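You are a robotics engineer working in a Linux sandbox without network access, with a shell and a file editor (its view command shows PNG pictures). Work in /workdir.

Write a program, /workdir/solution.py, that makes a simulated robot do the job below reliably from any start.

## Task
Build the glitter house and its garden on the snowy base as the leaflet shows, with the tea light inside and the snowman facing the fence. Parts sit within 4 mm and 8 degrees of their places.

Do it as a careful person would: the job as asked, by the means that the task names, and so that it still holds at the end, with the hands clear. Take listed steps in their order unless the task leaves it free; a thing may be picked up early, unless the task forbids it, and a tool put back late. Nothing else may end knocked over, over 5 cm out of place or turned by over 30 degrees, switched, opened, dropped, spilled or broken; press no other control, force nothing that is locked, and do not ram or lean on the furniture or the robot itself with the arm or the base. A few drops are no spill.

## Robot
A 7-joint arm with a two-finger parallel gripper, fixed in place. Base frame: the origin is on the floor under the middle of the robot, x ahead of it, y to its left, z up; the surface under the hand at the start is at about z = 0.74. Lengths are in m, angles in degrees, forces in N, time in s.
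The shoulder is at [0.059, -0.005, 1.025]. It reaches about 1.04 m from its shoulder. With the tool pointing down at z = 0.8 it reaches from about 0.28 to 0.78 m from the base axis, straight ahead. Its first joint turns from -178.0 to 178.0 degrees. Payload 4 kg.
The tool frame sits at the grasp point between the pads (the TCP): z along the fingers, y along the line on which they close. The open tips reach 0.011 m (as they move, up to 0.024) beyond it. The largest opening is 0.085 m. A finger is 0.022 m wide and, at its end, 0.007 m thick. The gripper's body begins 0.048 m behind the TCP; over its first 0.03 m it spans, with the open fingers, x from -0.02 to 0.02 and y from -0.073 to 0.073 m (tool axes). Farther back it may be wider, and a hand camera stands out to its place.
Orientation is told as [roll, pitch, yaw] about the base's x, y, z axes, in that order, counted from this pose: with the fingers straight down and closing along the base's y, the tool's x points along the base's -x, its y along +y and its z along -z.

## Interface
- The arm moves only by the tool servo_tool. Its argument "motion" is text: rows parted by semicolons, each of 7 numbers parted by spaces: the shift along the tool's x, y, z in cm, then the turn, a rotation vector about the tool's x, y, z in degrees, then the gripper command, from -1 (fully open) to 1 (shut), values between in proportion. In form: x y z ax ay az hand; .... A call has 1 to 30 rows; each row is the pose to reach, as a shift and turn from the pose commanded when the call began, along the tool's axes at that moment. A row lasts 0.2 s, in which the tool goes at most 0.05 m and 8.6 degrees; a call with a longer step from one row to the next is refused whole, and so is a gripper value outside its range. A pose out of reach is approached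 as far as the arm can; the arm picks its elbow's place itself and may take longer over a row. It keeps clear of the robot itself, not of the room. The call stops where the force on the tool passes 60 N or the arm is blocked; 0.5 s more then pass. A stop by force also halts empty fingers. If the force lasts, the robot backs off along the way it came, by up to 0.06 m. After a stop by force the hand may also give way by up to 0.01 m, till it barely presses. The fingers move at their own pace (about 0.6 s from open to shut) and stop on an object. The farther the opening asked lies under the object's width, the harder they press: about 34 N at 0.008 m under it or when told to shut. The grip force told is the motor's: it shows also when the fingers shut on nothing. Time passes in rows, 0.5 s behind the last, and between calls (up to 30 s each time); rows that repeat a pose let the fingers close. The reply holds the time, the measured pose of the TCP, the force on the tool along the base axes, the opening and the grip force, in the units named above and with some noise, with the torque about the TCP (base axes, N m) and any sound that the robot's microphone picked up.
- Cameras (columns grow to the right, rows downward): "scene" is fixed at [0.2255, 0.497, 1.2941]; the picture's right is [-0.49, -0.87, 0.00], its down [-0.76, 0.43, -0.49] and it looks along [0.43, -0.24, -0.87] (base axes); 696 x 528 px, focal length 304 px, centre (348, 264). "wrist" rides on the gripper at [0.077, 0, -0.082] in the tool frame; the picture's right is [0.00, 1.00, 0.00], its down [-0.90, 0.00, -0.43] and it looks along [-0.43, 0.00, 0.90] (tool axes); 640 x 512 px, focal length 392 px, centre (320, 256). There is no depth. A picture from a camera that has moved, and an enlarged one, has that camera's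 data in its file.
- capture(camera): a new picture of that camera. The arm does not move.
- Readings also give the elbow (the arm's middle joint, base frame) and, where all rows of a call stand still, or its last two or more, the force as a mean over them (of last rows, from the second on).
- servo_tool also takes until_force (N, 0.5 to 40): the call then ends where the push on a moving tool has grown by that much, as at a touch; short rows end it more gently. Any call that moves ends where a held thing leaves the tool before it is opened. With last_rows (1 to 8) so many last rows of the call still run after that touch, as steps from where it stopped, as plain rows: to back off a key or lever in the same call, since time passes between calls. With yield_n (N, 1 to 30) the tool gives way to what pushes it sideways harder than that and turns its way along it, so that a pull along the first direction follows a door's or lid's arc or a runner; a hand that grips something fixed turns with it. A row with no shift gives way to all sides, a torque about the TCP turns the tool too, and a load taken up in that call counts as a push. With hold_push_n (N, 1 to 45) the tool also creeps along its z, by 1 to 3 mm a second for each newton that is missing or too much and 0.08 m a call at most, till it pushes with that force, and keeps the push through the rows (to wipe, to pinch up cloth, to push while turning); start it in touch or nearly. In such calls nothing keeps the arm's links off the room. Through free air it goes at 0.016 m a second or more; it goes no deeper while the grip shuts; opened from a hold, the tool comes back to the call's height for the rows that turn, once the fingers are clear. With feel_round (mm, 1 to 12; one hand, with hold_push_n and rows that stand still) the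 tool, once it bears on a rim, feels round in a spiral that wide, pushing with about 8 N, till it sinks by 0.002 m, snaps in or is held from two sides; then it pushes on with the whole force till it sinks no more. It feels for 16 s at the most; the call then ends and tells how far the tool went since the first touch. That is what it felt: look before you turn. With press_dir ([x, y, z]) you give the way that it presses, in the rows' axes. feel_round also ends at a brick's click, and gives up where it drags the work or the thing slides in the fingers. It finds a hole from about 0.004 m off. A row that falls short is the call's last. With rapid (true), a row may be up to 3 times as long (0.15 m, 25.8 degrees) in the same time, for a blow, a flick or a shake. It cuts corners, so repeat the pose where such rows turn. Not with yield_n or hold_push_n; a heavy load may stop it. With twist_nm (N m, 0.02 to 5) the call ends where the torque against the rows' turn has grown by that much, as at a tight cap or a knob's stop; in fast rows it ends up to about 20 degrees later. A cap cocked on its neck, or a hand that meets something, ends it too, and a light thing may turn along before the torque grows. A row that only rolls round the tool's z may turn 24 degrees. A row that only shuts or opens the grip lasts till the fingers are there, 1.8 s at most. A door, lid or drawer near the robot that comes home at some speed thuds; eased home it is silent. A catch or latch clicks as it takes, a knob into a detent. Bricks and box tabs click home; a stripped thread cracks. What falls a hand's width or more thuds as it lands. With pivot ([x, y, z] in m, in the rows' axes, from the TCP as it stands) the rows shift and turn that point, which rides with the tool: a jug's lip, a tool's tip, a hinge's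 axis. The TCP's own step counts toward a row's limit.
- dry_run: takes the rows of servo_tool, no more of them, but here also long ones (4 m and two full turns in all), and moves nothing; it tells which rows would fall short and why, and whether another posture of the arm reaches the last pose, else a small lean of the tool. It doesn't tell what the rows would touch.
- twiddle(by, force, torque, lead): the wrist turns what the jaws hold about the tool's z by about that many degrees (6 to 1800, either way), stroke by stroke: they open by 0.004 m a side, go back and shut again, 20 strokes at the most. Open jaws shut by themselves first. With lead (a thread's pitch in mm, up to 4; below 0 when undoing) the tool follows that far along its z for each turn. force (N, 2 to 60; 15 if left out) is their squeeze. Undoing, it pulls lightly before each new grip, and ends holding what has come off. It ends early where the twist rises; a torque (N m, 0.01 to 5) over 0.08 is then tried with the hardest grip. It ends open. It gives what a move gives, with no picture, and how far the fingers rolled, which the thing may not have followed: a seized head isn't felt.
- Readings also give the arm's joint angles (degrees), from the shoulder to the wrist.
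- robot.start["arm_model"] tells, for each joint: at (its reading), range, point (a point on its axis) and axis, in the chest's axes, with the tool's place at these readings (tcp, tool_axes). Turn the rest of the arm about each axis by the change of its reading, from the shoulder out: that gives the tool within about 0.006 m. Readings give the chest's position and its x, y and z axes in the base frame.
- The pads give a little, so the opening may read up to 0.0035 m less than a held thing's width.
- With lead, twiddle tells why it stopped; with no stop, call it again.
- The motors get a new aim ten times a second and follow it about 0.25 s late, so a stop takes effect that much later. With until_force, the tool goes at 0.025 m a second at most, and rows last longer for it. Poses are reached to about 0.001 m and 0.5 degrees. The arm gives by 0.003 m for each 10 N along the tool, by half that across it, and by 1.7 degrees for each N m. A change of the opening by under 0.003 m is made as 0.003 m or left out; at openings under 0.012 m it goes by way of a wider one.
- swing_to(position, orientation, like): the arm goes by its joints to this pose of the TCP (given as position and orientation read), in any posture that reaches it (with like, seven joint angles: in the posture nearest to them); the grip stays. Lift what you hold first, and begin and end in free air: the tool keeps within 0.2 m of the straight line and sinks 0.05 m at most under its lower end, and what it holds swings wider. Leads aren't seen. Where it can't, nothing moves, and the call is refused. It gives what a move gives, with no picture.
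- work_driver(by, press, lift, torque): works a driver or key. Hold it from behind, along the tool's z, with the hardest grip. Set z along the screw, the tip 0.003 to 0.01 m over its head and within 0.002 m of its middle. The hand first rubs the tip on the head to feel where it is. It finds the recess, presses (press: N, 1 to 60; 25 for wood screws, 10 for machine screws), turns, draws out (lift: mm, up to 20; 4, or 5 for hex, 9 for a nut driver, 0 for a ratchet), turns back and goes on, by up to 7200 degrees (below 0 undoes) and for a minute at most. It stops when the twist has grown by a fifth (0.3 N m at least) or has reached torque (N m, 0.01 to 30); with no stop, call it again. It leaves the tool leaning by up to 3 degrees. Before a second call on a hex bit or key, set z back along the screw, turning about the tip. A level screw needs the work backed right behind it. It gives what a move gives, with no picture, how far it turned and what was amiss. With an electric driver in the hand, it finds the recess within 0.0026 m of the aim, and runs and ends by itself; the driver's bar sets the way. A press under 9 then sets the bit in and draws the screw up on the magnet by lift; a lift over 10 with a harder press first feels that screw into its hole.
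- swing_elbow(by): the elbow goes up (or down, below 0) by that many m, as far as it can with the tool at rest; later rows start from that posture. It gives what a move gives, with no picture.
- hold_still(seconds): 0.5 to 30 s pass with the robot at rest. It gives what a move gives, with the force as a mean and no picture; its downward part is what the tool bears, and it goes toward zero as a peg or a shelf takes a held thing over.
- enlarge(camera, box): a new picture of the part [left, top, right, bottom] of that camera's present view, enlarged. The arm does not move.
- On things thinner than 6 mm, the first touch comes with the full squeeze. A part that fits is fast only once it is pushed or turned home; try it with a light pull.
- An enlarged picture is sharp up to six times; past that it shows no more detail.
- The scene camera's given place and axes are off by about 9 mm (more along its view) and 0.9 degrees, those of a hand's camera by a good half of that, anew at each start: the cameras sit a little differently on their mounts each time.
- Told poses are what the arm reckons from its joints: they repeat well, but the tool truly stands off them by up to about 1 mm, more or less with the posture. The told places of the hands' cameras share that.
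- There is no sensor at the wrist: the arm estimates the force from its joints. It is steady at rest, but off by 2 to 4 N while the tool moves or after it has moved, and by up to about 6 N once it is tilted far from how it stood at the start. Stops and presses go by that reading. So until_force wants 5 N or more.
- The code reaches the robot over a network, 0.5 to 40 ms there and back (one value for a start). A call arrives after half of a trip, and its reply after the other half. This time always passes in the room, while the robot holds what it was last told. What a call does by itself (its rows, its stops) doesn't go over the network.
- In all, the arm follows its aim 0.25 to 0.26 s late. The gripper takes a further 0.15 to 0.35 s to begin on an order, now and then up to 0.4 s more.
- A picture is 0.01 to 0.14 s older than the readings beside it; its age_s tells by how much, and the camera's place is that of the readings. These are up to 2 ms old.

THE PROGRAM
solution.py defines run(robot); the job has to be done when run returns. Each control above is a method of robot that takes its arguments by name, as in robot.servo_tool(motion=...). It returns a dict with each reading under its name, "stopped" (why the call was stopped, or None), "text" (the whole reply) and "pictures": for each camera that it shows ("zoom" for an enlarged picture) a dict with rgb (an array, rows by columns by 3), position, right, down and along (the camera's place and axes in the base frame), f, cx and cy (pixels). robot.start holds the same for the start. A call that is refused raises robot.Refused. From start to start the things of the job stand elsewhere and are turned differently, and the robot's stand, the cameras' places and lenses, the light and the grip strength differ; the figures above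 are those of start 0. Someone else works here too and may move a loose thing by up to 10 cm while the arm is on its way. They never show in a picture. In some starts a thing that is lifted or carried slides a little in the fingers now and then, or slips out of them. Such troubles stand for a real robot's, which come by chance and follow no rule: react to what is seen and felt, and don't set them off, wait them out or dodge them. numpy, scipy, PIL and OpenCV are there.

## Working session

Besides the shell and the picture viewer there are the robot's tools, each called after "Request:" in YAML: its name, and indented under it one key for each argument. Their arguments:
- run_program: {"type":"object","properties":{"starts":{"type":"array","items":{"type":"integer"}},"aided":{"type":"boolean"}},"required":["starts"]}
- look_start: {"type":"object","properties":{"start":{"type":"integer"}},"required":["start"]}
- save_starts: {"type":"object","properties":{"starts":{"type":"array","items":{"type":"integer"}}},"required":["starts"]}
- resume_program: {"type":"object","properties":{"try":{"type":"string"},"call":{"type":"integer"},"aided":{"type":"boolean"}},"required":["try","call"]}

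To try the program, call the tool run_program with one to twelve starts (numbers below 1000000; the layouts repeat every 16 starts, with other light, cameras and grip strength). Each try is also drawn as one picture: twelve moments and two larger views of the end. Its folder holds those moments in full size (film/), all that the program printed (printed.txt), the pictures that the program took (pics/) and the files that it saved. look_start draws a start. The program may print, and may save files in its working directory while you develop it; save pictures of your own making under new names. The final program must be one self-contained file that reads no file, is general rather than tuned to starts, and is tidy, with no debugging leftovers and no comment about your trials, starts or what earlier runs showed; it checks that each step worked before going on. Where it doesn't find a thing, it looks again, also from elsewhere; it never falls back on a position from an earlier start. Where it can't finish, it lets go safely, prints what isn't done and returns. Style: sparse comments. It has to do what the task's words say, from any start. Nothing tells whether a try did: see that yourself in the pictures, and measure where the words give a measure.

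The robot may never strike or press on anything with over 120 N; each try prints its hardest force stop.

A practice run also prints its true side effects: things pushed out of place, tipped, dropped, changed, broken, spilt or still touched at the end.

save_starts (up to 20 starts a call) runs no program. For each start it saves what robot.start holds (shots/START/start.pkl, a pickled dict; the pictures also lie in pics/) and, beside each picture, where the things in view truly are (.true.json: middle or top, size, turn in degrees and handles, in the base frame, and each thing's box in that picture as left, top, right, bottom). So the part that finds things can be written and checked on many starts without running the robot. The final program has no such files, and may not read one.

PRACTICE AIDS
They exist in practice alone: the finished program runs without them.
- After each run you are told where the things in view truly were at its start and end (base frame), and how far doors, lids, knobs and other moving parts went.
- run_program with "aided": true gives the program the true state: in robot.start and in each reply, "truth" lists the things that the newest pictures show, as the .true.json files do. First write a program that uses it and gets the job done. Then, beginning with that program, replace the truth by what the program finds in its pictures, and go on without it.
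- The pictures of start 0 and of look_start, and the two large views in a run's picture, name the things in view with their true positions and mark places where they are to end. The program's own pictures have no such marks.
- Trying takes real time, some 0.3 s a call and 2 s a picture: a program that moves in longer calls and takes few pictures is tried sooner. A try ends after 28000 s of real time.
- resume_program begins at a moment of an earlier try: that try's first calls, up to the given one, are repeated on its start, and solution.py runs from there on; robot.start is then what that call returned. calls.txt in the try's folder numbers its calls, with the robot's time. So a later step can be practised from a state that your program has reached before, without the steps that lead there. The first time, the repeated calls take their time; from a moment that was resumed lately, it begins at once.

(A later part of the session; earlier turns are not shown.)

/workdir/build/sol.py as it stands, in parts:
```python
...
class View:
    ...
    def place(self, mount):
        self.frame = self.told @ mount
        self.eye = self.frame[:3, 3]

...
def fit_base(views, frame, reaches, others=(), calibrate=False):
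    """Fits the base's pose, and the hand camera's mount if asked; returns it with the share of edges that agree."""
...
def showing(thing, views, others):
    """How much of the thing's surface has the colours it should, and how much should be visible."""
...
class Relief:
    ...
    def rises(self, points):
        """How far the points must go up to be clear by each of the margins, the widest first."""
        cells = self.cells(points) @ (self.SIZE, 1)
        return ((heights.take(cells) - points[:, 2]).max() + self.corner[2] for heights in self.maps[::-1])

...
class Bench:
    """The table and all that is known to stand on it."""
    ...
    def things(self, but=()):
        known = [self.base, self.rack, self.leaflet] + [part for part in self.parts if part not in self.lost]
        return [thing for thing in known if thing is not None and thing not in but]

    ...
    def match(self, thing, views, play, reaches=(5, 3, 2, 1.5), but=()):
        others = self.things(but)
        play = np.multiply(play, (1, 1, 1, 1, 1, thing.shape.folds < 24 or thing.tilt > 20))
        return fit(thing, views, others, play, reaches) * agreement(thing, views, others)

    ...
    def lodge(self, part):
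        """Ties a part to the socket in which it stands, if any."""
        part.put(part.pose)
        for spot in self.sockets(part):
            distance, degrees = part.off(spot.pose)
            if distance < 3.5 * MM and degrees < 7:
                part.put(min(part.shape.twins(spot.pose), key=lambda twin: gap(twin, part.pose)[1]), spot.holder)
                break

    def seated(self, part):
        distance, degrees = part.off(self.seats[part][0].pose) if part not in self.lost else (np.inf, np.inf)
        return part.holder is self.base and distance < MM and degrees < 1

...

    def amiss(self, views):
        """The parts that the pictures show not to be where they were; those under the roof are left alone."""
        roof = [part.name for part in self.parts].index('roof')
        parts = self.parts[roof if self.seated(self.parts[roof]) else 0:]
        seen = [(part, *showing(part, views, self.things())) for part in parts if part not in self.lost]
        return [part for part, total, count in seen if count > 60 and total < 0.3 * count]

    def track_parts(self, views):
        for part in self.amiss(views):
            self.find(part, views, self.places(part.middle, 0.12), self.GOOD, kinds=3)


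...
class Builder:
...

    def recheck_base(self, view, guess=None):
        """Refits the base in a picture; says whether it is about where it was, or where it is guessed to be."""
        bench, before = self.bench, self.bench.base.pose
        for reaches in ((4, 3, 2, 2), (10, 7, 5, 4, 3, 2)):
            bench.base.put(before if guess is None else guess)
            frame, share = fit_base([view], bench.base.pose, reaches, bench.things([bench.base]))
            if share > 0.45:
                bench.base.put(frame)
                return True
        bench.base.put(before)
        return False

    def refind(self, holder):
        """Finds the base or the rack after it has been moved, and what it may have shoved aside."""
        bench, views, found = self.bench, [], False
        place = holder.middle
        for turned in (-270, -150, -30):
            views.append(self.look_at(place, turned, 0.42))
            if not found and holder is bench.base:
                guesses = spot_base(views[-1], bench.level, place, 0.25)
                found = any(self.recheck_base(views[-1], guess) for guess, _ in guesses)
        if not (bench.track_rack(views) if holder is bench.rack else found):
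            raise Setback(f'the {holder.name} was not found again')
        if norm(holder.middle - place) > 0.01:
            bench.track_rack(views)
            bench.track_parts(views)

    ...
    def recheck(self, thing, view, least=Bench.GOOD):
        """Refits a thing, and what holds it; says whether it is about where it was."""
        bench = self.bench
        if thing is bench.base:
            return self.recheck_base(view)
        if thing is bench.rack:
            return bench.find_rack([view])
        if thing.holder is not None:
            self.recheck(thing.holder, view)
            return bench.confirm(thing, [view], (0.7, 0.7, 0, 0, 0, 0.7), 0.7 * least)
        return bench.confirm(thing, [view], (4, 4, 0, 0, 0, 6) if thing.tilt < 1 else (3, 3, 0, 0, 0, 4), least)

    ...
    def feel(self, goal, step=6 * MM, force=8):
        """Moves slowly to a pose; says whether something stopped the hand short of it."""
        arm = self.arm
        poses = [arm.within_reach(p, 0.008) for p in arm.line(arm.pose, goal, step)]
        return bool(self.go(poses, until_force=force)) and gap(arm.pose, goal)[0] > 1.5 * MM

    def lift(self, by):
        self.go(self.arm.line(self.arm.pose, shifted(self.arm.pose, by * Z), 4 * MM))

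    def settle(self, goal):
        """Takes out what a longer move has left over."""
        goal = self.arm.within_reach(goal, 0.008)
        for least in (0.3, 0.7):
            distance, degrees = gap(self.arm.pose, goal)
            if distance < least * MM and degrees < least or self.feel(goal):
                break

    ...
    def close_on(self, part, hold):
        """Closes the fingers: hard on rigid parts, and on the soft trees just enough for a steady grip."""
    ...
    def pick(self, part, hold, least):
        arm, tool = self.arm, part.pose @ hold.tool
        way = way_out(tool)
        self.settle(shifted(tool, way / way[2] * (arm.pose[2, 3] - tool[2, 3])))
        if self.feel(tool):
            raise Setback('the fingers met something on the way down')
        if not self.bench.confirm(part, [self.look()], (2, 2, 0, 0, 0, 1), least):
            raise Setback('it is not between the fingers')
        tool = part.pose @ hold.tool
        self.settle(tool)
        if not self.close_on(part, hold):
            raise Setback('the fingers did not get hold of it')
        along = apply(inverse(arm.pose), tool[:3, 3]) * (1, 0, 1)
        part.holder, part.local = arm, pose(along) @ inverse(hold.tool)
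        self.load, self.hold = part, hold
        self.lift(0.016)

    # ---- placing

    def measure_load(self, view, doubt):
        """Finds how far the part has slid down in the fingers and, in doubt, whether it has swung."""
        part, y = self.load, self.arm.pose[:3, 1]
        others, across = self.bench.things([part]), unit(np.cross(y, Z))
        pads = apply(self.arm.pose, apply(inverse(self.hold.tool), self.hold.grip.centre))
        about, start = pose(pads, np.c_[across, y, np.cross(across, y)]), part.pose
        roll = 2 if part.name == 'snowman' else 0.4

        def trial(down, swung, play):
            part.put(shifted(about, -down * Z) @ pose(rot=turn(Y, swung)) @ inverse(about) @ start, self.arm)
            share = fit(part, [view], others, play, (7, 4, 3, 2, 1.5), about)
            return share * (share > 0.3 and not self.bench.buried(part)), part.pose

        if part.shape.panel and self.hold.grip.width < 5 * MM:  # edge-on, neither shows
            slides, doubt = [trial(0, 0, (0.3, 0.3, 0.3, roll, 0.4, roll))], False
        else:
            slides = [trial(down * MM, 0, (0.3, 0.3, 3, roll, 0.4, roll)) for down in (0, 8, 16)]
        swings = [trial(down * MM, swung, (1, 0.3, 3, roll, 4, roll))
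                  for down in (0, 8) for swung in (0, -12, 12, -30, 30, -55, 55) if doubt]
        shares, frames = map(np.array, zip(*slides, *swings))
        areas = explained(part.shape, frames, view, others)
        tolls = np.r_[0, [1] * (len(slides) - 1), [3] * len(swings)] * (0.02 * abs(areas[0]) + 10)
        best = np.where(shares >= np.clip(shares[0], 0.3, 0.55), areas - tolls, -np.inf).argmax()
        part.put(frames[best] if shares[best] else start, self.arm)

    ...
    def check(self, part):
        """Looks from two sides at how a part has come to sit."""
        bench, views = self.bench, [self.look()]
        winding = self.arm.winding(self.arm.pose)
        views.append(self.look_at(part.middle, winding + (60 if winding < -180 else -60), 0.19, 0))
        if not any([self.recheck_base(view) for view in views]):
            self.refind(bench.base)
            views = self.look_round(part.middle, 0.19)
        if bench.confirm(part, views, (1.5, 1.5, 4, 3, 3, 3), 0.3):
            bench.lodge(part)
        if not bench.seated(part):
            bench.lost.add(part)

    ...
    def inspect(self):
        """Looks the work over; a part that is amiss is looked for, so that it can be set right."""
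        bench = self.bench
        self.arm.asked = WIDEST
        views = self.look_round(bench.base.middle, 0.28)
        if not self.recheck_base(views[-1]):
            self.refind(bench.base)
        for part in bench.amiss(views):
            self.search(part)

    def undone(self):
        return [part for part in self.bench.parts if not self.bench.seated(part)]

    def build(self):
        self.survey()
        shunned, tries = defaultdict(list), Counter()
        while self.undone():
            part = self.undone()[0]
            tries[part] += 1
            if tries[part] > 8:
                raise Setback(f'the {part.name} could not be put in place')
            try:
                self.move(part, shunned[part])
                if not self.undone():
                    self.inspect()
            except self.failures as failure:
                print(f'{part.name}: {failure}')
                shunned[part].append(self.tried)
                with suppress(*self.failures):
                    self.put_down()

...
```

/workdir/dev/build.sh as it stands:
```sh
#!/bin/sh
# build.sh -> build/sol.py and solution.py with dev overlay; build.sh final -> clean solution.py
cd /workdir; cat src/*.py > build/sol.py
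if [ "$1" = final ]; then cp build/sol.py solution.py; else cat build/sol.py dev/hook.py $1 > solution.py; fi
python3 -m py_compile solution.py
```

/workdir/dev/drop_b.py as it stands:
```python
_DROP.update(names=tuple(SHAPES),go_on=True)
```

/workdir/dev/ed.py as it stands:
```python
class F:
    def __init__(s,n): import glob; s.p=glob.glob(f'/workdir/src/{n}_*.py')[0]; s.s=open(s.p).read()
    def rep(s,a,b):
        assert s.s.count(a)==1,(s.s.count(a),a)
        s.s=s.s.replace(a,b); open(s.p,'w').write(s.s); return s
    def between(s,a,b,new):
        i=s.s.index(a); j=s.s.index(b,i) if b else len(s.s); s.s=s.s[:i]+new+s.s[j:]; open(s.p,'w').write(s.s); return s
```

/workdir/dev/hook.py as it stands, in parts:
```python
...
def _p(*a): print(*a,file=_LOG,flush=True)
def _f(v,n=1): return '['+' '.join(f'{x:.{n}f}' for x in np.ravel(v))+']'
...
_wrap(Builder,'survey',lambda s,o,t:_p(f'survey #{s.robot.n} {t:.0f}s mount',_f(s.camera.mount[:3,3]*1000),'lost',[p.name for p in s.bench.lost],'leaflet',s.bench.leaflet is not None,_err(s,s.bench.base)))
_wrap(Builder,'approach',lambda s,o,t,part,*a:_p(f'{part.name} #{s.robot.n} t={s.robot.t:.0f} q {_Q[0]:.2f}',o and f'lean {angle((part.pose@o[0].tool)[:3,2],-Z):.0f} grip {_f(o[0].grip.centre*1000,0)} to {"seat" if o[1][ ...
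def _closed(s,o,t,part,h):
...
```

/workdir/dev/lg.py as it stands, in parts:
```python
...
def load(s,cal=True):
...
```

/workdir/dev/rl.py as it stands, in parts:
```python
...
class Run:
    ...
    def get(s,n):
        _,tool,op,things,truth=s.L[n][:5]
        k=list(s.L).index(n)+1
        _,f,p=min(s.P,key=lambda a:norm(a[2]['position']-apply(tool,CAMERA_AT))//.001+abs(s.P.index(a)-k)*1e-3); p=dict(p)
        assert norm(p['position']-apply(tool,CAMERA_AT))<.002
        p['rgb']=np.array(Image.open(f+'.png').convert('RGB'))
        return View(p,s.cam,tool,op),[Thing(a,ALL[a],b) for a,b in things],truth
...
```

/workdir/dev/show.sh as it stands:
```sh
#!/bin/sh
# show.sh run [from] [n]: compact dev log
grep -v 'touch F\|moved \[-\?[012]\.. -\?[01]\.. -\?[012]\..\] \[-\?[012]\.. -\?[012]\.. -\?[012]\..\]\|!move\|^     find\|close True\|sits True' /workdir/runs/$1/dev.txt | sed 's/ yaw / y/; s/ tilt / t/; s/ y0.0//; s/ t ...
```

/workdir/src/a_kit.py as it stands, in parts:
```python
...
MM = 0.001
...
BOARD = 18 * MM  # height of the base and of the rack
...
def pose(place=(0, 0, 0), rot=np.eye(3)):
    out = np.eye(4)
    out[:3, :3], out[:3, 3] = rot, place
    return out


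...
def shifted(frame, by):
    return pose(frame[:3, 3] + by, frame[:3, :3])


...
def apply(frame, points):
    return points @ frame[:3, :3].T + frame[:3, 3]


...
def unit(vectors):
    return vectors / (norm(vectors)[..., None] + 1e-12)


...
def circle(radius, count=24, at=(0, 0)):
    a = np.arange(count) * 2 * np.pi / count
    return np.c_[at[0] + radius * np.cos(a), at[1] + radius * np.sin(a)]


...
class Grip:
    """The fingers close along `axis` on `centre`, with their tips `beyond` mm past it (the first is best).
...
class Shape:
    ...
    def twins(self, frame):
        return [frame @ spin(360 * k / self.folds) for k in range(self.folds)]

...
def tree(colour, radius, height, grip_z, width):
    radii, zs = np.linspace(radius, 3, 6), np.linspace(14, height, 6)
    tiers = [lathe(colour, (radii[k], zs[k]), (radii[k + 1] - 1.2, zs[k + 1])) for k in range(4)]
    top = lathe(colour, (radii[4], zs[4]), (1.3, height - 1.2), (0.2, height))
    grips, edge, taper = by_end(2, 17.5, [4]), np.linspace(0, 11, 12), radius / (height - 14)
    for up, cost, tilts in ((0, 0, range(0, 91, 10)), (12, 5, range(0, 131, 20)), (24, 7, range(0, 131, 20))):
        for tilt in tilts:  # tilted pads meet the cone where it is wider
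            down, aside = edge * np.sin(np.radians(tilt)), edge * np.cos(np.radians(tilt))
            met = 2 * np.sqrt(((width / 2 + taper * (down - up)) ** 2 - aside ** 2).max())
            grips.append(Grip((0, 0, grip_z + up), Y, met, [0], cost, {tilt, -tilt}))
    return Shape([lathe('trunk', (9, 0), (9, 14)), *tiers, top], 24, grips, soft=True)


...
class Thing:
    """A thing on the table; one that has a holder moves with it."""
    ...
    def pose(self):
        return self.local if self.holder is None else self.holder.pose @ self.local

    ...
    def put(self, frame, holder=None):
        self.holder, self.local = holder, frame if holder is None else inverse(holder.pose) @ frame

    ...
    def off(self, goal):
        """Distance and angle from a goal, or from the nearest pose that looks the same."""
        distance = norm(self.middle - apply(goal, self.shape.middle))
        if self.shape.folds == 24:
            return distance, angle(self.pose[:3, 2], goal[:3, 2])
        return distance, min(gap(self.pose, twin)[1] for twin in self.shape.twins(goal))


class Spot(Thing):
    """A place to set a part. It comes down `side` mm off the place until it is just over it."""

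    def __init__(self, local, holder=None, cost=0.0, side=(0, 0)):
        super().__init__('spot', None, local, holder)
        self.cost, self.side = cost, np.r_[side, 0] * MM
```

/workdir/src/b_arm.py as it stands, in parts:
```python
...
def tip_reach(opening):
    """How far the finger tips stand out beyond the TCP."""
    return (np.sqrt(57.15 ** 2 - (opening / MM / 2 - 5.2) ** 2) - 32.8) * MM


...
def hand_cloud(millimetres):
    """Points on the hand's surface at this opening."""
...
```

View /workdir/pics/a.png

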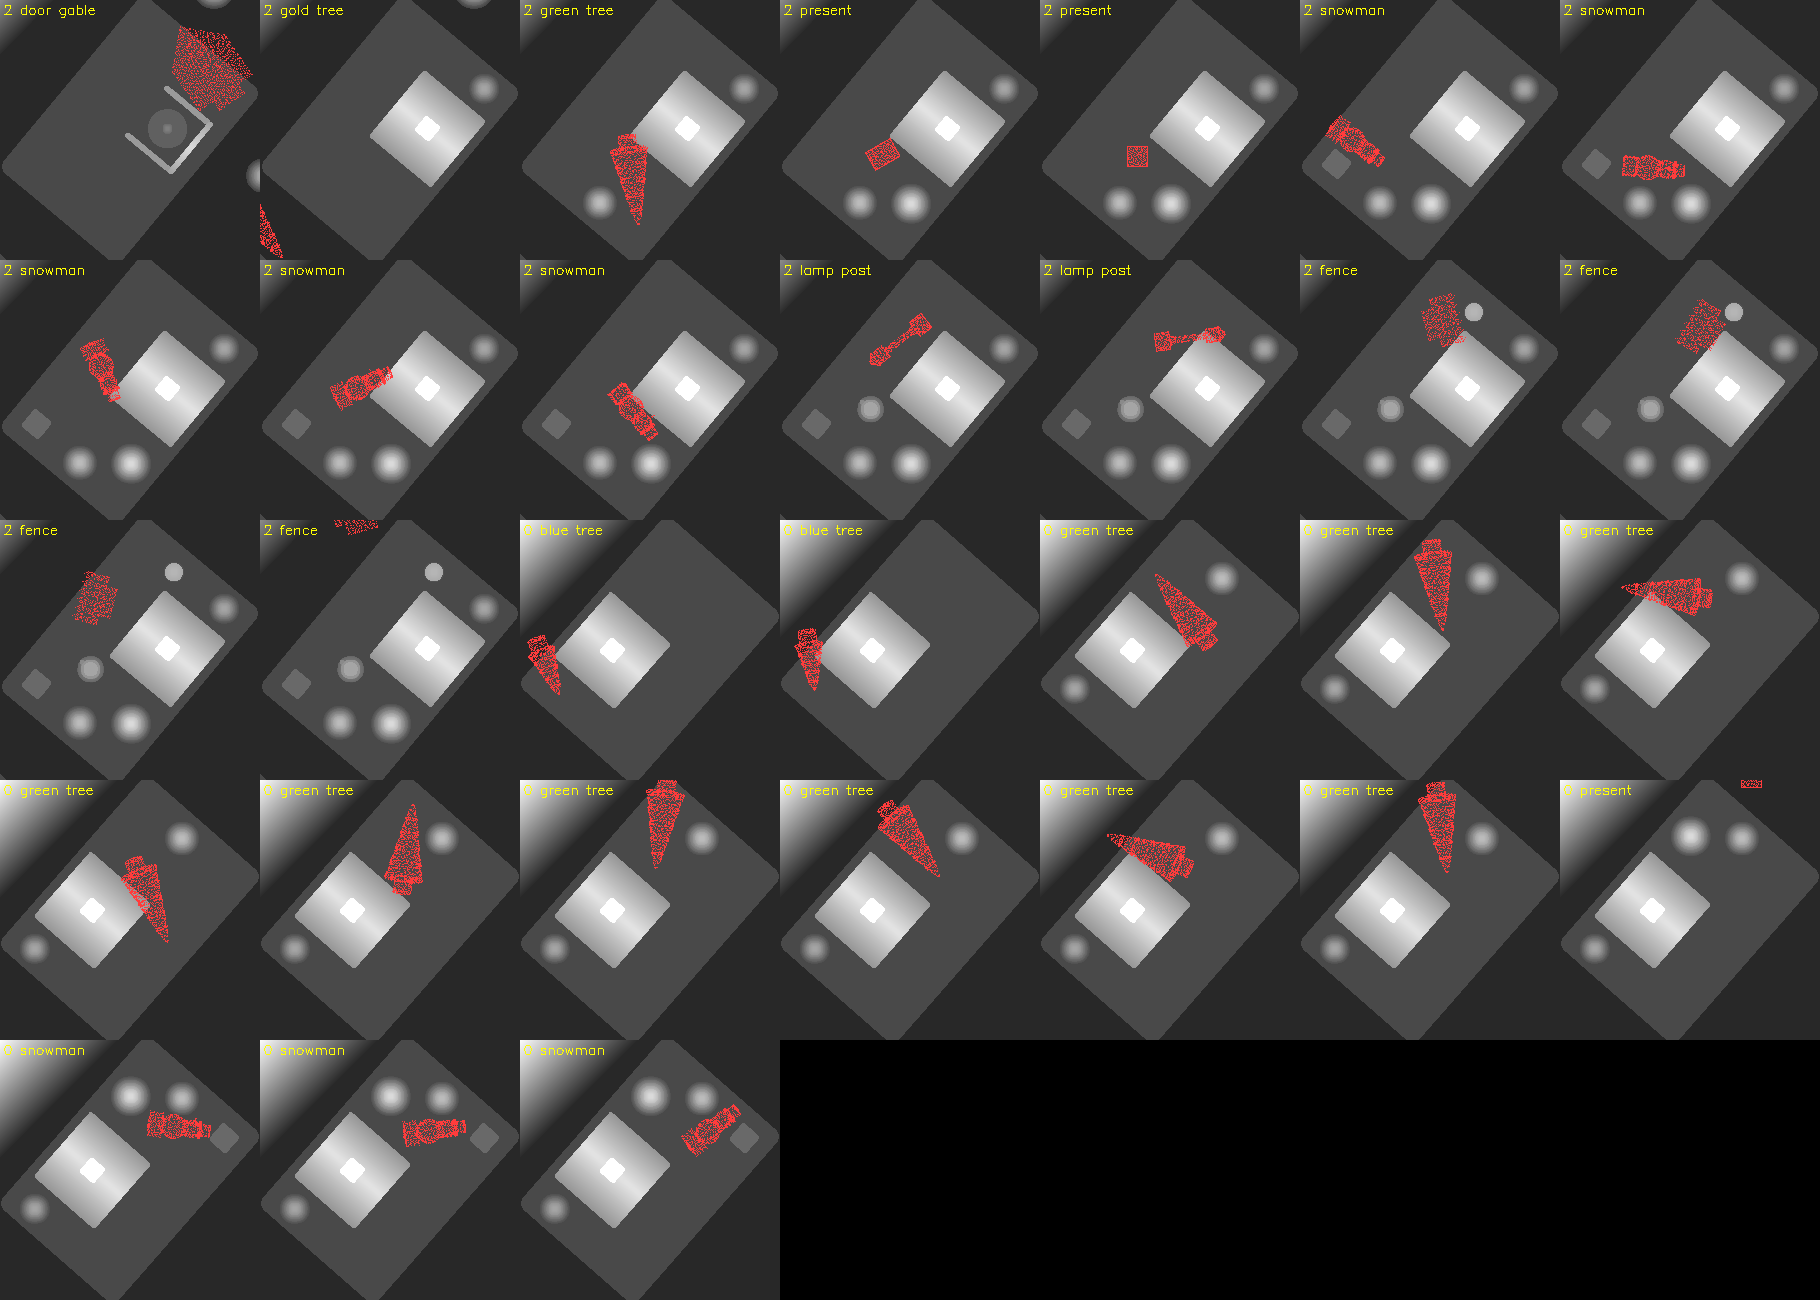

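```bash
cd /workdir/dev && cat > i1.py <<'E'
from rl import *
import glob
for d in sorted(glob.glob('/workdir/runs/019*/views.pkl')+glob.glob('/workdir/runs/020*/views.pkl')):
    nm=d.split('/')[-2]; R=Run(nm); ks=list(R.L)[-3:]; V=[R.get(k)[0] for k in ks]; th=R.get(ks[-1])[1]
    b=Bench(th[0].pose); b.rack,b.leaflet=th[1],th[2]
    for p,t in zip(b.parts,th[3:]): p.put(t.pose); b.lost.discard(p)
    o=''
    for p in b.parts[1:]:
        tot,cnt=showing(p,V,b.things()); t=Thing(p.name,p.shape,p.pose); q=b.match(t,V,(1.5,1.5,3,3,3,3),but=[p]); e=t.off(p.pose)
        o+=f' {p.name[:2]}{cnt:.0f}:{tot/cnt*100:.0f}/{q*100:.0f},{e[0]*1000:.1f},{e[1]:.0f}'
    print(nm[-3:],o)
E
python3 i1.py
```

```text
200  wi0:nan/0,0.0,0 lo0:nan/0,0.0,0 lo0:77/0,0.0,0 do116:81/68,0.6,1 ro2536:93/90,1.7,0 bl255:75/71,2.0,1 go379:85/83,1.3,0 gr528:64/49,1.5,0 pr379:79/70,1.5,2 sn248:87/63,1.0,2 la276:80/69,0.7,1 fe182:67/57,1.9,1 fe167:63/57,1.3,1
201  wi0:nan/0,0.0,0 lo0:nan/0,0.0,0 lo0:nan/0,0.0,0 do107:82/56,0.6,2 ro2535:93/88,1.3,1 bl254:80/77,2.5,1 go376:85/84,1.3,1 gr523:66/52,1.5,1 pr388:80/74,1.2,3 sn248:86/63,1.2,1 la293:78/71,1.1,1 fe180:69/61,1.8,2 fe165:64/57,2.3,1
203  wi1:98/0,0.0,0 lo0:nan/0,0.0,0 lo10:91/0,0.0,0 do75:81/43,0.6,1 ro2563:95/91,0.5,0 bl239:88/85,1.3,0 go381:84/80,0.9,0 gr527:70/63,1.4,0 pr376:80/73,1.5,4 sn249:86/66,1.3,1 la345:86/78,1.1,0 fe158:62/41,1.2,4 fe161:63/41,1.0,3
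204  wi0:nan/0,0.0,0 lo0:nan/0,0.0,0 lo0:nan/0,0.0,0 do72:82/58,0.4,1 ro2510:96/92,0.9,0 bl269:84/81,1.2,0 go376:86/83,0.9,0 gr517:73/61,1.0,0 pr379:86/80,0.8,2 sn247:88/77,0.9,2 la300:81/75,0.6,1 fe154:85/61,1.4,2 fe161:84/69,1.0,2
208  wi0:nan/0,0.0,0 lo0:nan/0,0.0,0 lo0:nan/0,0.0,0 do91:87/62,0.4,2 ro2587:96/91,0.8,0 bl234:89/83,1.2,1 go370:86/83,1.2,0 gr512:68/59,1.7,0 pr382:86/80,1.5,2 sn239:87/79,1.2,1 la335:90/82,0.9,0 fe171:80/73,1.7,0 fe168:83/68,1.5,1
209  wi0:nan/0,0.0,0 lo0:nan/0,0.0,0 lo0:nan/0,0.0,0 do34:72/41,1.1,2 ro2546:95/92,1.3,0 bl249:89/84,2.2,0 go373:84/82,1.4,0 gr527:68/54,1.8,0 pr369:83/77,1.5,1 sn242:87/72,1.7,2 la332:90/84,1.3,0 fe128:80/78,1.8,1 fe138:78/74,1.7,1
210  wi0:nan/0,0.0,0 lo0:nan/0,0.0,0 lo0:nan/0,0.0,0 do97:87/71,0.4,1 ro2551:56/15,8.1,6 bl271:84/82,1.7,0 go374:87/84,1.3,0 gr519:68/52,1.9,0 pr387:83/76,1.3,2 sn245:81/63,1.3,1 la270:81/74,0.9,1 fe158:84/73,1.6,2 fe164:82/76,1.1,0
211  wi0:97/0,0.0,0 lo0:nan/0,0.0,0 lo1:96/0,0.0,0 do80:87/64,0.7,2 ro2560:96/90,1.2,0 bl227:89/83,0.3,1 go366:83/82,0.8,0 gr522:72/62,1.4,0 pr385:84/76,0.7,1 sn243:85/77,0.8,1 la341:89/82,0.4,0 fe166:82/72,1.6,1 fe164:80/69,1.8,1
212  wi0:97/0,0.0,0 lo0:nan/0,0.0,0 lo4:92/0,0.0,0 do119:86/69,0.4,1 ro2563:95/93,0.8,0 bl224:89/85,1.5,0 go378:83/82,1.5,1 gr520:71/63,1.7,0 pr384:78/77,2.0,3 sn245:85/71,1.8,1 la333:86/79,1.4,0 fe176:75/70,1.7,1 fe174:76/73,1.9,0
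213  wi0:94/0,0.0,0 lo0:nan/0,0.0,0 lo2:94/0,0.0,0 do108:79/58,1.3,1 ro2561:96/92,0.5,0 bl221:88/84,1.0,1 go375:83/80,1.2,0 gr524:71/63,1.8,0 pr384:81/77,1.4,4 sn245:86/69,1.6,1 la341:87/80,1.1,0 fe153:78/70,1.7,0 fe170:75/67,1.7,2/workdir/dev/i1.py:10: RuntimeWarning: invalid value encountered in scalar divide
  o+=f' {p.name[:2]}{cnt:.0f}:{tot/cnt*100:.0f}/{q*100:.0f},{e[0]*1000:.1f},{e[1]:.0f}'
```

```bash
cd /workdir/dev && python3 - <<'E'
from ed import F
a=F('a')
a.rep('''            grips.append(Grip((0, 0, grip_z + up), Y, met, [0], cost, {tilt, -tilt}))
''','''            if met > 10:
                grips.append(Grip((0, 0, grip_z + up), Y, met, [0], cost, {tilt, -tilt}))
''')
a.rep('''for twin in self.shape.twins(goal))

''','''for twin in self.shape.twins(goal))

    def at(self, goal):
        """Whether it is at a goal, as nearly as pictures tell; no socket keeps the roof in place."""
        distance, degrees = self.off(goal)
        return distance < (2.5 if self.name == 'roof' else 3.5) * MM and degrees < 7

''')
e=F('e')
e.rep('''            distance, degrees = part.off(spot.pose)
            if distance < 3.5 * MM and degrees < 7:
''','''            if part.at(spot.pose):
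''')
e.between("        seen = [(part, *showing(","    def track_parts",'''        return [part for part in parts if part not in self.lost and self.moved(part, views)]

''')
e.rep('''    def amiss(self, views):''','''    def moved(self, part, views):
        if showing(part, views, self.things())[1] < 100:
            return False
        trial = Thing(part.name, part.shape, part.pose)
        return self.match(trial, views, (1.5, 1.5, 3, 3, 3, 3), but=[part]) < 0.3 or not trial.at(part.pose)

    def amiss(self, views):''')
g=F('g')
g.rep('''    def recheck_base(self, view, guess=None):
        """Refits the base in a picture; says''','''    def recheck_base(self, views, guess=None):
        """Refits the base; says''')
g.rep("frame, share = fit_base([view], bench.base.pose, reaches,","frame, share = fit_base(views, bench.base.pose, reaches,")
g.rep("self.recheck_base(views[-1], guess)","self.recheck_base(views[-1:], guess)")
g.rep("return self.recheck_base(view)","return self.recheck_base([view])")
g.rep("if not any([self.recheck_base(view) for view in views]):","if not (self.recheck_base(views) or self.recheck_base(views[-1:])):")
g.rep('''        if not self.recheck_base(views[-1]):
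            self.refind(bench.base)
        for part''','''        if not self.recheck_base(views):
            self.refind(bench.base)
        for part''')
g.rep('''        self.settle(tool)
        if not self.close_on(part, hold):''','''        self.settle(tool)
        if part.shape.panel and abs(part.pose[2, 1]) > 0.98 and self.feel(shifted(tool, -7 * MM * Z), MM, 5):
            self.lift((tip_reach(hold.opening) - tip_reach(hold.grip.width)) * tool[2, 2])  # shut fingers are longer
            tool = shifted(tool, (arm.pose[2, 3] - tool[2, 3]) * Z)
        if not self.close_on(part, hold):''')
g.rep('''        self.lift(0.016)

''','''        self.lift(max(self.bench.level + BOARD - part.cloud[:, 2].min(), 0) + 5 * MM)
        self.draw_out()

    def draw_out(self):
        """Draws the load sideways from under what overhangs it."""
        arm, relief = self.arm, self.bench.relief([self.load])
        hand, cloud = apply(arm.pose, hand_cloud(round(arm.opening / MM))), self.load.cloud
        if min(relief.rises(cloud)) < 0.01:
            return
        for by in np.insert(np.vstack([circle(radius * MM, 16) for radius in range(6, 60, 6)]), 2, 0, axis=1):
            if min(relief.rises(cloud + by)) < 0 and all(min(relief.rises(hand + s * by)) < 0 for s in (0.3, 0.6, 1)):
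                self.feel(shifted(arm.pose, by + 2 * MM * unit(by)))
                return

''')
g.rep('''                if not self.undone():
                    self.inspect()''','''                if not self.undone() or tries[part] > 1 and self.bench.seated(part):
                    self.inspect()''')
g.rep("slides = [trial(down * MM, 0, (0.3, 0.3, 3, roll, 0.4, roll)) for down in (0, 8, 16)]","slides = [trial(down * MM, 0, (0.3 + doubt, 0.3, 3, roll, 0.4 + 2 * doubt, roll)) for down in (0, 8, 16)]")
E
cat >> hook.py <<'E'
_do=Builder.draw_out
def _draw(s):
    p=s.arm.pose; _do(s)
    if s.arm.pose is not p: _p(f'   drew out #{s.robot.n}',_f((s.arm.pose-p)[:3,3]*1000,0))
Builder.draw_out=_draw
E
sed -i 's/grip {_f(o\[0\].grip.centre\*1000,0)} to/{"RESCUE"+_f(o[0].grip.centre*1000,0) if o[0].grip.cost>=5 else ""} to/' hook.py; sed -i 's/; s\/ lean 0 \/ \//; s\/ lean 0 \/ \/; s\/  to\/ to\//' show.sh; cat drop_a.py; cd ..; dev/build.sh dev/drop_b.py
```

```text
_DROP.update(names=('tea light','roof','blue tree','gold tree','green tree','present','snowman','lamp post','fence'),go_on=True)
```

Request:
run_program:
  starts: [214,215,218,221]
  aided: true

```text
start 214: the program ran to its end; ended at 4317 s after 1807 calls; force stops 0; side effects: none; picture: runs/021_start214/film.png
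truly, at the start (base frame, m): snowy base middle [0.488, 0.464, 0.749], turned -31.0 degrees; picket fence middle [0.208, 0.558, 0.765], turned -40.0 degrees; picket fence middle [0.237, 0.593, 0.765], turned -40.0 degrees; low wall middle [0.267, 0.629, 0.774], turned -40.0 degrees; low wall middle [0.296, 0.664, 0.774], turned -40.0 degrees; door gable middle [0.326, 0.7, 0.792], turned -40.0 degrees; window gable middle [0.355, 0.735, 0.792], turned -40.0 degrees; battery tea light middle [0.481, 0.261, 0.76], turned -158.0 degrees; green tree middle [0.339, 0.378, 0.785], turned -80.0 degrees; gold tree middle [0.691, 0.236, 0.777], turned -91.0 degrees; blue tree middle [0.237, 0.45, 0.77], turned 47.0 degrees; snowman figure middle [0.586, 0.247, 0.77], turned 115.0 degrees; model lamp post middle [0.418, 0.323, 0.775], turned 32.0 degrees; tiny present middle [0.575, 0.317, 0.754], turned -148.0 degrees; red roof middle [0.684, 0.365, 0.774], turned -47.0 degrees; wall stand middle [0.281, 0.646, 0.749], turned -40.0 degrees
truly, at the end (base frame, m): snowy base middle [0.402, 0.493, 0.749], turned -33.0 degrees; picket fence middle [0.388, 0.432, 0.765], turned -33.0 degrees; picket fence middle [0.48, 0.323, 0.741], turned 129.0 degrees; low wall middle [0.37, 0.546, 0.774], turned -123.0 degrees; door gable middle [0.38, 0.505, 0.792], turned -33.0 degrees; green tree middle [0.475, 0.502, 0.791], turned -162.0 degrees; gold tree middle [0.48, 0.452, 0.783], turned -52.0 degrees; blue tree middle [0.35, 0.582, 0.776], turned -143.0 degrees; snowman figure middle [0.427, 0.448, 0.782], turned -32.0 degrees; model lamp post middle [0.319, 0.527, 0.781], turned -4.0 degrees; tiny present middle [0.447, 0.404, 0.76], turned 147.0 degrees; red roof middle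 [0.396, 0.53, 0.83], turned -33.0 degrees; wall stand middle [0.282, 0.647, 0.749], turned -40.0 degrees; glitter house leaflet middle [0.659, 0.615, 0.873], turned -47.0 degrees
tea light: it slipped out of the fingers
window gable: it slipped out of the fingers
low wall: it slipped out of the fingers
low wall: it slipped out of the fingers
door gable: it slipped out of the fingers
roof: it slipped out of the fingers
blue tree: it slipped out of the fingers
gold tree: it slipped out of the fingers
green tree: it slipped out of the fingers
green tree: the arm fell short of a pose
present: it slipped out of the fingers
snowman: it slipped out of the fingers
snowman: it was not found
snowman: it was not found
snowman: it was not found
snowman: it was not found
snowman: it was not found
snowman: it was not found
snowman: it was not found
lamp post: it slipped out of the fingers
fence: it slipped out of the fingers
fence: it has swung in the fingers
fence: the arm fell short of a pose
fence: its place does not stay put
fence: the arm fell short of a pose
fence: its place does not stay put
fence: it slipped out of the fingers
The house and its garden are built.

start 215: the program ran to its end; ended at 1828 s after 924 calls; force stops 1, the hardest at 60 N; side effects: none; picture: runs/021_start215/film.png
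truly, at the start (base frame, m): snowy base middle [0.435, 0.452, 0.749], turned -30.0 degrees; picket fence middle [0.151, 0.533, 0.765], turned -58.0 degrees; picket fence middle [0.19, 0.558, 0.765], turned -58.0 degrees; low wall middle [0.229, 0.582, 0.774], turned -58.0 degrees; low wall middle [0.268, 0.606, 0.774], turned -58.0 degrees; door gable middle [0.307, 0.631, 0.792], turned -58.0 degrees; window gable middle [0.346, 0.655, 0.792], turned -58.0 degrees; battery tea light middle [0.363, 0.262, 0.76], turned -88.0 degrees; green tree middle [0.614, 0.378, 0.785], turned 36.0 degrees; gold tree middle [0.496, 0.154, 0.777], turned -83.0 degrees; blue tree middle [0.654, 0.311, 0.77], turned 34.0 degrees; snowman figure middle [0.53, 0.242, 0.77], turned -48.0 degrees; model lamp post middle [0.571, 0.111, 0.775], turned 8.0 degrees; tiny present middle [0.483, 0.272, 0.754], turned -14.0 degrees; red roof middle [0.744, 0.368, 0.774], turned 141.0 degrees; teal forest panel middle [0.686, 0.078, 0.793], turned -45.0 degrees
truly, at the end (base frame, m): snowy base middle [0.435, 0.452, 0.749], turned -30.0 degrees; picket fence middle [0.425, 0.391, 0.765], turned 149.0 degrees; picket fence middle [0.343, 0.438, 0.765], turned -30.0 degrees; door gable middle [0.413, 0.463, 0.792], turned -31.0 degrees; green tree middle [0.508, 0.465, 0.791], turned 55.0 degrees; gold tree middle [0.515, 0.414, 0.783], turned -101.0 degrees; blue tree middle [0.379, 0.538, 0.776], turned 5.0 degrees; snowman figure middle [0.46, 0.416, 0.776], turned -32.0 degrees; model lamp post middle [0.607, 0.164, 0.748], turned 126.0 degrees; tiny present middle [0.484, 0.365, 0.76], turned -30.0 degrees; red roof middle [0.428, 0.488, 0.83], turned 150.0 degrees; glitter house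 leaflet middle [0.586, 0.63, 0.873], turned -46.0 degrees; wall stand middle [0.241, 0.6, 0.749], turned -61.0 degrees
tea light: it slipped out of the fingers
low wall: it slipped out of the fingers
door gable: it slipped out of the fingers
roof: it slipped out of the fingers
blue tree: it slipped out of the fingers
gold tree: it slipped out of the fingers
green tree: it slipped out of the fingers
present: it slipped out of the fingers
snowman: it slipped out of the fingers
lamp post: it slipped out of the fingers
lamp post: the fingers did not get hold of it
lamp post: the fingers did not get hold of it
lamp post: the fingers did not get hold of it
lamp post: the fingers did not get hold of it
lamp post: the fingers did not get hold of it
lamp post: the fingers did not get hold of it
lamp post: the fingers did not get hold of it
fence: it slipped out of the fingers
fence: stopped in row 19: the force on the tool passed its limit at 60 N (the readings are from after the stop); the commanded pose is now the measured one
fence: stopped in row 4: the held thing left the tool; the commanded pose is now the measured one
fence: it slipped out of the fingers
The house and its garden are built.

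start 218: the program ran to its end; ended at 3177 s after 1311 calls; force stops 0; side effects: none; picture: runs/021_start218/film.png
truly, at the start (base frame, m): snowy base middle [0.334, 0.512, 0.749], turned -43.0 degrees; picket fence middle [0.071, 0.598, 0.765], turned -48.0 degrees; picket fence middle [0.105, 0.628, 0.765], turned -48.0 degrees; low wall middle [0.139, 0.659, 0.774], turned -48.0 degrees; low wall middle [0.174, 0.69, 0.774], turned -48.0 degrees; door gable middle [0.208, 0.721, 0.792], turned -48.0 degrees; window gable middle [0.242, 0.751, 0.792], turned -48.0 degrees; battery tea light middle [0.505, 0.442, 0.76], turned -121.0 degrees; green tree middle [0.45, 0.37, 0.785], turned -168.0 degrees; gold tree middle [0.461, 0.545, 0.777], turned -136.0 degrees; blue tree middle [0.275, 0.383, 0.77], turned 150.0 degrees; snowman figure middle [0.32, 0.343, 0.77], turned 108.0 degrees; model lamp post middle [0.256, 0.327, 0.775], turned -47.0 degrees; tiny present middle [0.486, 0.214, 0.754], turned -110.0 degrees; red roof middle [0.653, 0.46, 0.774], turned 124.0 degrees; white snowman panel middle [0.568, 0.102, 0.793], turned -45.0 degrees
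truly, at the end (base frame, m): snowy base middle [0.334, 0.512, 0.749], turned -43.0 degrees; picket fence middle [0.31, 0.455, 0.765], turned -43.0 degrees; picket fence middle [0.241, 0.519, 0.765], turned -43.0 degrees; door gable middle [0.315, 0.528, 0.792], turned -43.0 degrees; green tree middle [0.408, 0.509, 0.791], turned -163.0 degrees; gold tree middle [0.404, 0.458, 0.783], turned 172.0 degrees; blue tree middle [0.298, 0.608, 0.776], turned 54.0 degrees; snowman figure middle [0.338, 0.475, 0.783], turned -45.0 degrees; model lamp post middle [0.259, 0.56, 0.781], turned -87.0 degrees; tiny present middle [0.363, 0.417, 0.76], turned -133.0 degrees; red roof middle [0.335, 0.549, 0.83], turned 137.0 degrees; glitter house leaflet middle [0.495, 0.707, 0.873], turned -42.0 degrees; wall stand middle [0.155, 0.673, 0.749], turned -48.0 degrees
window gable: it slipped out of the fingers
low wall: it slipped out of the fingers
low wall: it slipped out of the fingers
low wall: the fingers did not get hold of it
door gable: it slipped out of the fingers
roof: it slipped out of the fingers
blue tree: it slipped out of the fingers
gold tree: it slipped out of the fingers
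present: it slipped out of the fingers
snowman: it slipped out of the fingers
snowman: it was not found
snowman: it was not found
snowman: it was not found
snowman: it was not found
snowman: it was not found
snowman: it was not found
snowman: it was not found
lamp post: it slipped out of the fingers
fence: it slipped out of the fingers
fence: it slipped out of the fingers
The house and its garden are built.

start 221: the program ran to its end; ended at 3192 s after 1487 calls; force stops 0; side effects: none; picture: runs/021_start221/film.png
truly, at the start (base frame, m): snowy base middle [0.418, 0.423, 0.749], turned -47.0 degrees; picket fence middle [0.158, 0.476, 0.765], turned -47.0 degrees; picket fence middle [0.192, 0.507, 0.765], turned -47.0 degrees; low wall middle [0.225, 0.539, 0.774], turned -47.0 degrees; low wall middle [0.259, 0.57, 0.774], turned -47.0 degrees; door gable middle [0.292, 0.602, 0.792], turned -47.0 degrees; window gable middle [0.326, 0.633, 0.792], turned -47.0 degrees; battery tea light middle [0.518, 0.196, 0.76], turned -73.0 degrees; green tree middle [0.54, 0.087, 0.785], turned 2.0 degrees; gold tree middle [0.325, 0.339, 0.777], turned -97.0 degrees; blue tree middle [0.606, 0.215, 0.77], turned 85.0 degrees; snowman figure middle [0.715, 0.257, 0.77], turned -67.0 degrees; model lamp post middle [0.774, 0.34, 0.775], turned 147.0 degrees; tiny present middle [0.502, 0.284, 0.754], turned 26.0 degrees; red roof middle [0.58, 0.328, 0.774], turned -47.0 degrees; wall stand middle [0.242, 0.554, 0.749], turned -47.0 degrees
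truly, at the end (base frame, m): snowy base middle [0.418, 0.424, 0.749], turned -47.0 degrees; picket fence middle [0.391, 0.368, 0.765], turned -47.0 degrees; picket fence middle [0.327, 0.436, 0.765], turned -46.0 degrees; low wall middle [0.442, 0.439, 0.774], turned -136.0 degrees; low wall middle [0.4, 0.484, 0.774], turned -137.0 degrees; door gable middle [0.399, 0.441, 0.792], turned 133.0 degrees; window gable middle [0.443, 0.482, 0.792], turned -47.0 degrees; battery tea light middle [0.422, 0.461, 0.766], turned -121.0 degrees; green tree middle [0.491, 0.416, 0.791], turned 34.0 degrees; gold tree middle [0.484, 0.366, 0.783], turned -162.0 degrees; blue tree middle [0.388, 0.523, 0.776], turned 30.0 degrees; snowman figure middle [0.433, 0.383, 0.776], turned -46.0 degrees; model lamp post middle [0.838, 0.322, 0.748], turned 68.0 degrees; tiny present middle [0.441, 0.327, 0.76], turned -46.0 degrees; red roof middle [0.553, 0.361, 0.769], turned 130.0 degrees; glitter house leaflet middle [0.602, 0.588, 0.873], turned -47.0 degrees
low wall: it slipped out of the fingers
door gable: it slipped out of the fingers
roof: it slipped out of the fingers
roof: the hand has no room or reach to take it
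roof: the hand has no room or reach to take it
roof: the hand has no room or reach to take it
roof: the hand has no room or reach to take it
roof: the hand has no room or reach to take it
roof: the hand has no room or reach to take it
roof: the hand has no room or reach to take it
blue tree: it slipped out of the fingers
gold tree: it slipped out of the fingers
gold tree: it does not go in
green tree: it slipped out of the fingers
present: it slipped out of the fingers
present: it was not found
tea light: it was not found
tea light: it was not found
tea light: it was not found
tea light: it was not found
tea light: it was not found
tea light: it was not found
tea light: it was not found
tea light: it was not found
snowman: it slipped out of the fingers
lamp post: it slipped out of the fingers
lamp post: the fingers did not get hold of it
lamp post: the fingers did not get hold of it
lamp post: the fingers did not get hold of it
lamp post: the fingers did not get hold of it
lamp post: the fingers did not get hold of it
lamp post: the fingers did not get hold of it
lamp post: the fingers did not get hold of it
fence: it slipped out of the fingers
fence: it slipped out of the fingers
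The house and its garden are built.
```

```bash
cd /workdir; dev/show.sh 021_start214 1 400 | grep -n '' | sed -n '/green tree/,$p' | grep -v 'confirm fails\|!put_in\|!search' | cut -c1-130 | head -90
```

```text
62:   search #581 q 0.76 at [-41 -170 12] [0.2 -0.2 0.0] t101.6/101
63:green tree #583 q 0.58 lean 35 to stand [0.5 -0.5 0.0] t101.6/101
64:   DROP #596 at [233 -174 72]
66:   !approach: the arm fell short of a pose
67:   search #629 q 0.89 at [222 -154 45] [0.2 -0.0 0.6]
68:green tree #633 q 0.85 to seat [0.6 -0.4 0.6]
69:   in #652 lean 1 off 2.3 0.2
70:inspected #665
71:present #668 q 0.74 to seat [1.0 -0.6 0.2] y-0.1
72:   DROP #677 at [117 -52 179]
73:   search #701 q 0.81 at [128 -46 14] [0.5 -0.1 0.2] y0.9
74:present #704 q 0.71 to seat [0.5 -0.4 0.2] y0.3
75:   wiggle #721
76:   in #723 off 0.9 0.5
77:inspected #736
78:snowman #741 q 0.64 to seat [0.5 -0.2 -0.4] y1.9
79:   DROP #754 at [40 -18 114]
81:   !approach: it was not found
83:   !approach: it was not found
85:   !approach: it was not found
87:   !approach: it was not found
89:   !approach: it was not found
91:   !approach: it was not found
93:   !approach: it was not found
94:GIVE UP the snowman could not be put in place
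95:lamp post #1199 q 0.79 to seat [0.8 0.6 0.1]
96:   DROP #1213 at [-88 -17 139]
97:   search #1233 q 0.85 at [-88 -16 42] [1.0 0.8 1.1]
98:lamp post #1233 q 0.77 None [1.0 0.8 1.1]
99:inspected #1243
100:fence #1246 q 0.78 to seat [0.4 1.1 0.1] y0.4
101:   DROP #1254 at [-99 -46 179]
102:   amiss ['fence']
103:   search #1277 q 0.31 at [-141 -47 2] [-5.4 4.6 -9.2] t89.7/90
104:fence #1279 q 0.32 lean 10 RESCUE[1 0 18] to bed [-3.8 4.4 -9.2] t89.7/90
105:   load #1290 s 0.49/0.60 moved [-3.8 0.5 7.4] [0.0 -10.9 -0.0] err [0.9 8.6 -1.3] t89.9/90
107:   search #1317 q 0.77 at [212 -142 2] [0.5 0.2 0.9] t89.6/90
108:fence #1320 q 0.63 lean 60 to stand [0.8 0.6 0.9] t89.6/90
110:   refound rack #1348 [0.8 -0.1 0.1] y0.4
111:   refound rack #1359 [0.8 -0.2 0.1] y0.4
112:   refound rack #1371 [0.9 -0.2 0.1] y0.4
113:   refound rack #1383 [0.7 -0.2 0.1] y0.4
114:   refound rack #1395 [0.8 0.0 0.1] y0.4
116:   search #1426 q 0.78 at [159 -98 2] [0.0 -0.5 1.0] t89.6/90
117:fence #1429 q 0.85 lean 10 to bed [0.3 -0.0 1.0] t89.6/90
118:   in #1445 lean 10 off 0.7 0.4
119:fence #1451 q 0.70 lean 60 to stand [-0.3 0.5 0.6] t90.0/90
120:   refound rack #1472 [1.0 0.9 0.1] y0.3
121:   refound rack #1483 [1.3 0.8 0.1] y0.3
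122:   refound rack #1494 [1.3 0.9 0.1] y0.3
123:   refound rack #1505 [1.1 0.9 0.1] y0.2
124:   refound rack #1516 [1.3 0.7 0.1] y0.3
126:   refound rack #1527 [1.4 0.8 0.1] y0.3
127:   refound rack #1538 [1.2 0.8 0.1] y0.3
128:   refound rack #1549 [1.2 0.8 0.1] y0.3
129:   refound rack #1560 [1.2 0.9 0.1] y0.3
130:   refound rack #1571 [1.2 0.8 0.1] y0.3
132:   search #1598 q 0.76 at [157 -100 2] [0.0 0.4 1.0] t89.6/90
133:fence #1601 q 0.86 lean 10 to bed [0.0 0.4 1.0] t89.6/90
134:   in #1619 lean 10 off 0.7 0.2
135:   !approach: the arm fell short of a pose
136:fence #1631 q 0.69 lean 60 to stand [0.2 0.6 0.6] t90.0/90
137:   refound rack #1652 [1.1 0.8 0.1] y0.3
138:   refound rack #1663 [1.1 0.9 0.1] y0.3
139:   refound rack #1674 [1.2 0.8 0.1] y0.3
140:   refound rack #1685 [1.1 0.9 0.1] y0.3
141:   refound rack #1696 [1.2 0.9 0.1] y0.3
143:   refound rack #1707 [1.3 0.9 0.1] y0.3
144:   refound rack #1718 [1.2 0.9 0.1] y0.3
145:   refound rack #1729 [1.2 1.0 0.1] y0.3
146:   refound rack #1740 [1.2 0.9 0.1] y0.3
147:   refound rack #1751 [1.3 0.8 0.1] y0.3
149:GIVE UP the fence could not be put in place
150:fence #1761 q 0.69 to seat [1.0 0.1 0.1] y0.2
151:   DROP #1772 at [37 -58 115]
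152:   search #1795 q 0.71 at [22 -58 25] [1.3 0.4 0.1] y-0.0
153:fence #1795 q 0.75 None [1.3 0.4 0.1] y-0.0
154:inspected #1805
155:end #1807 sim 4317s real 3997ss
```

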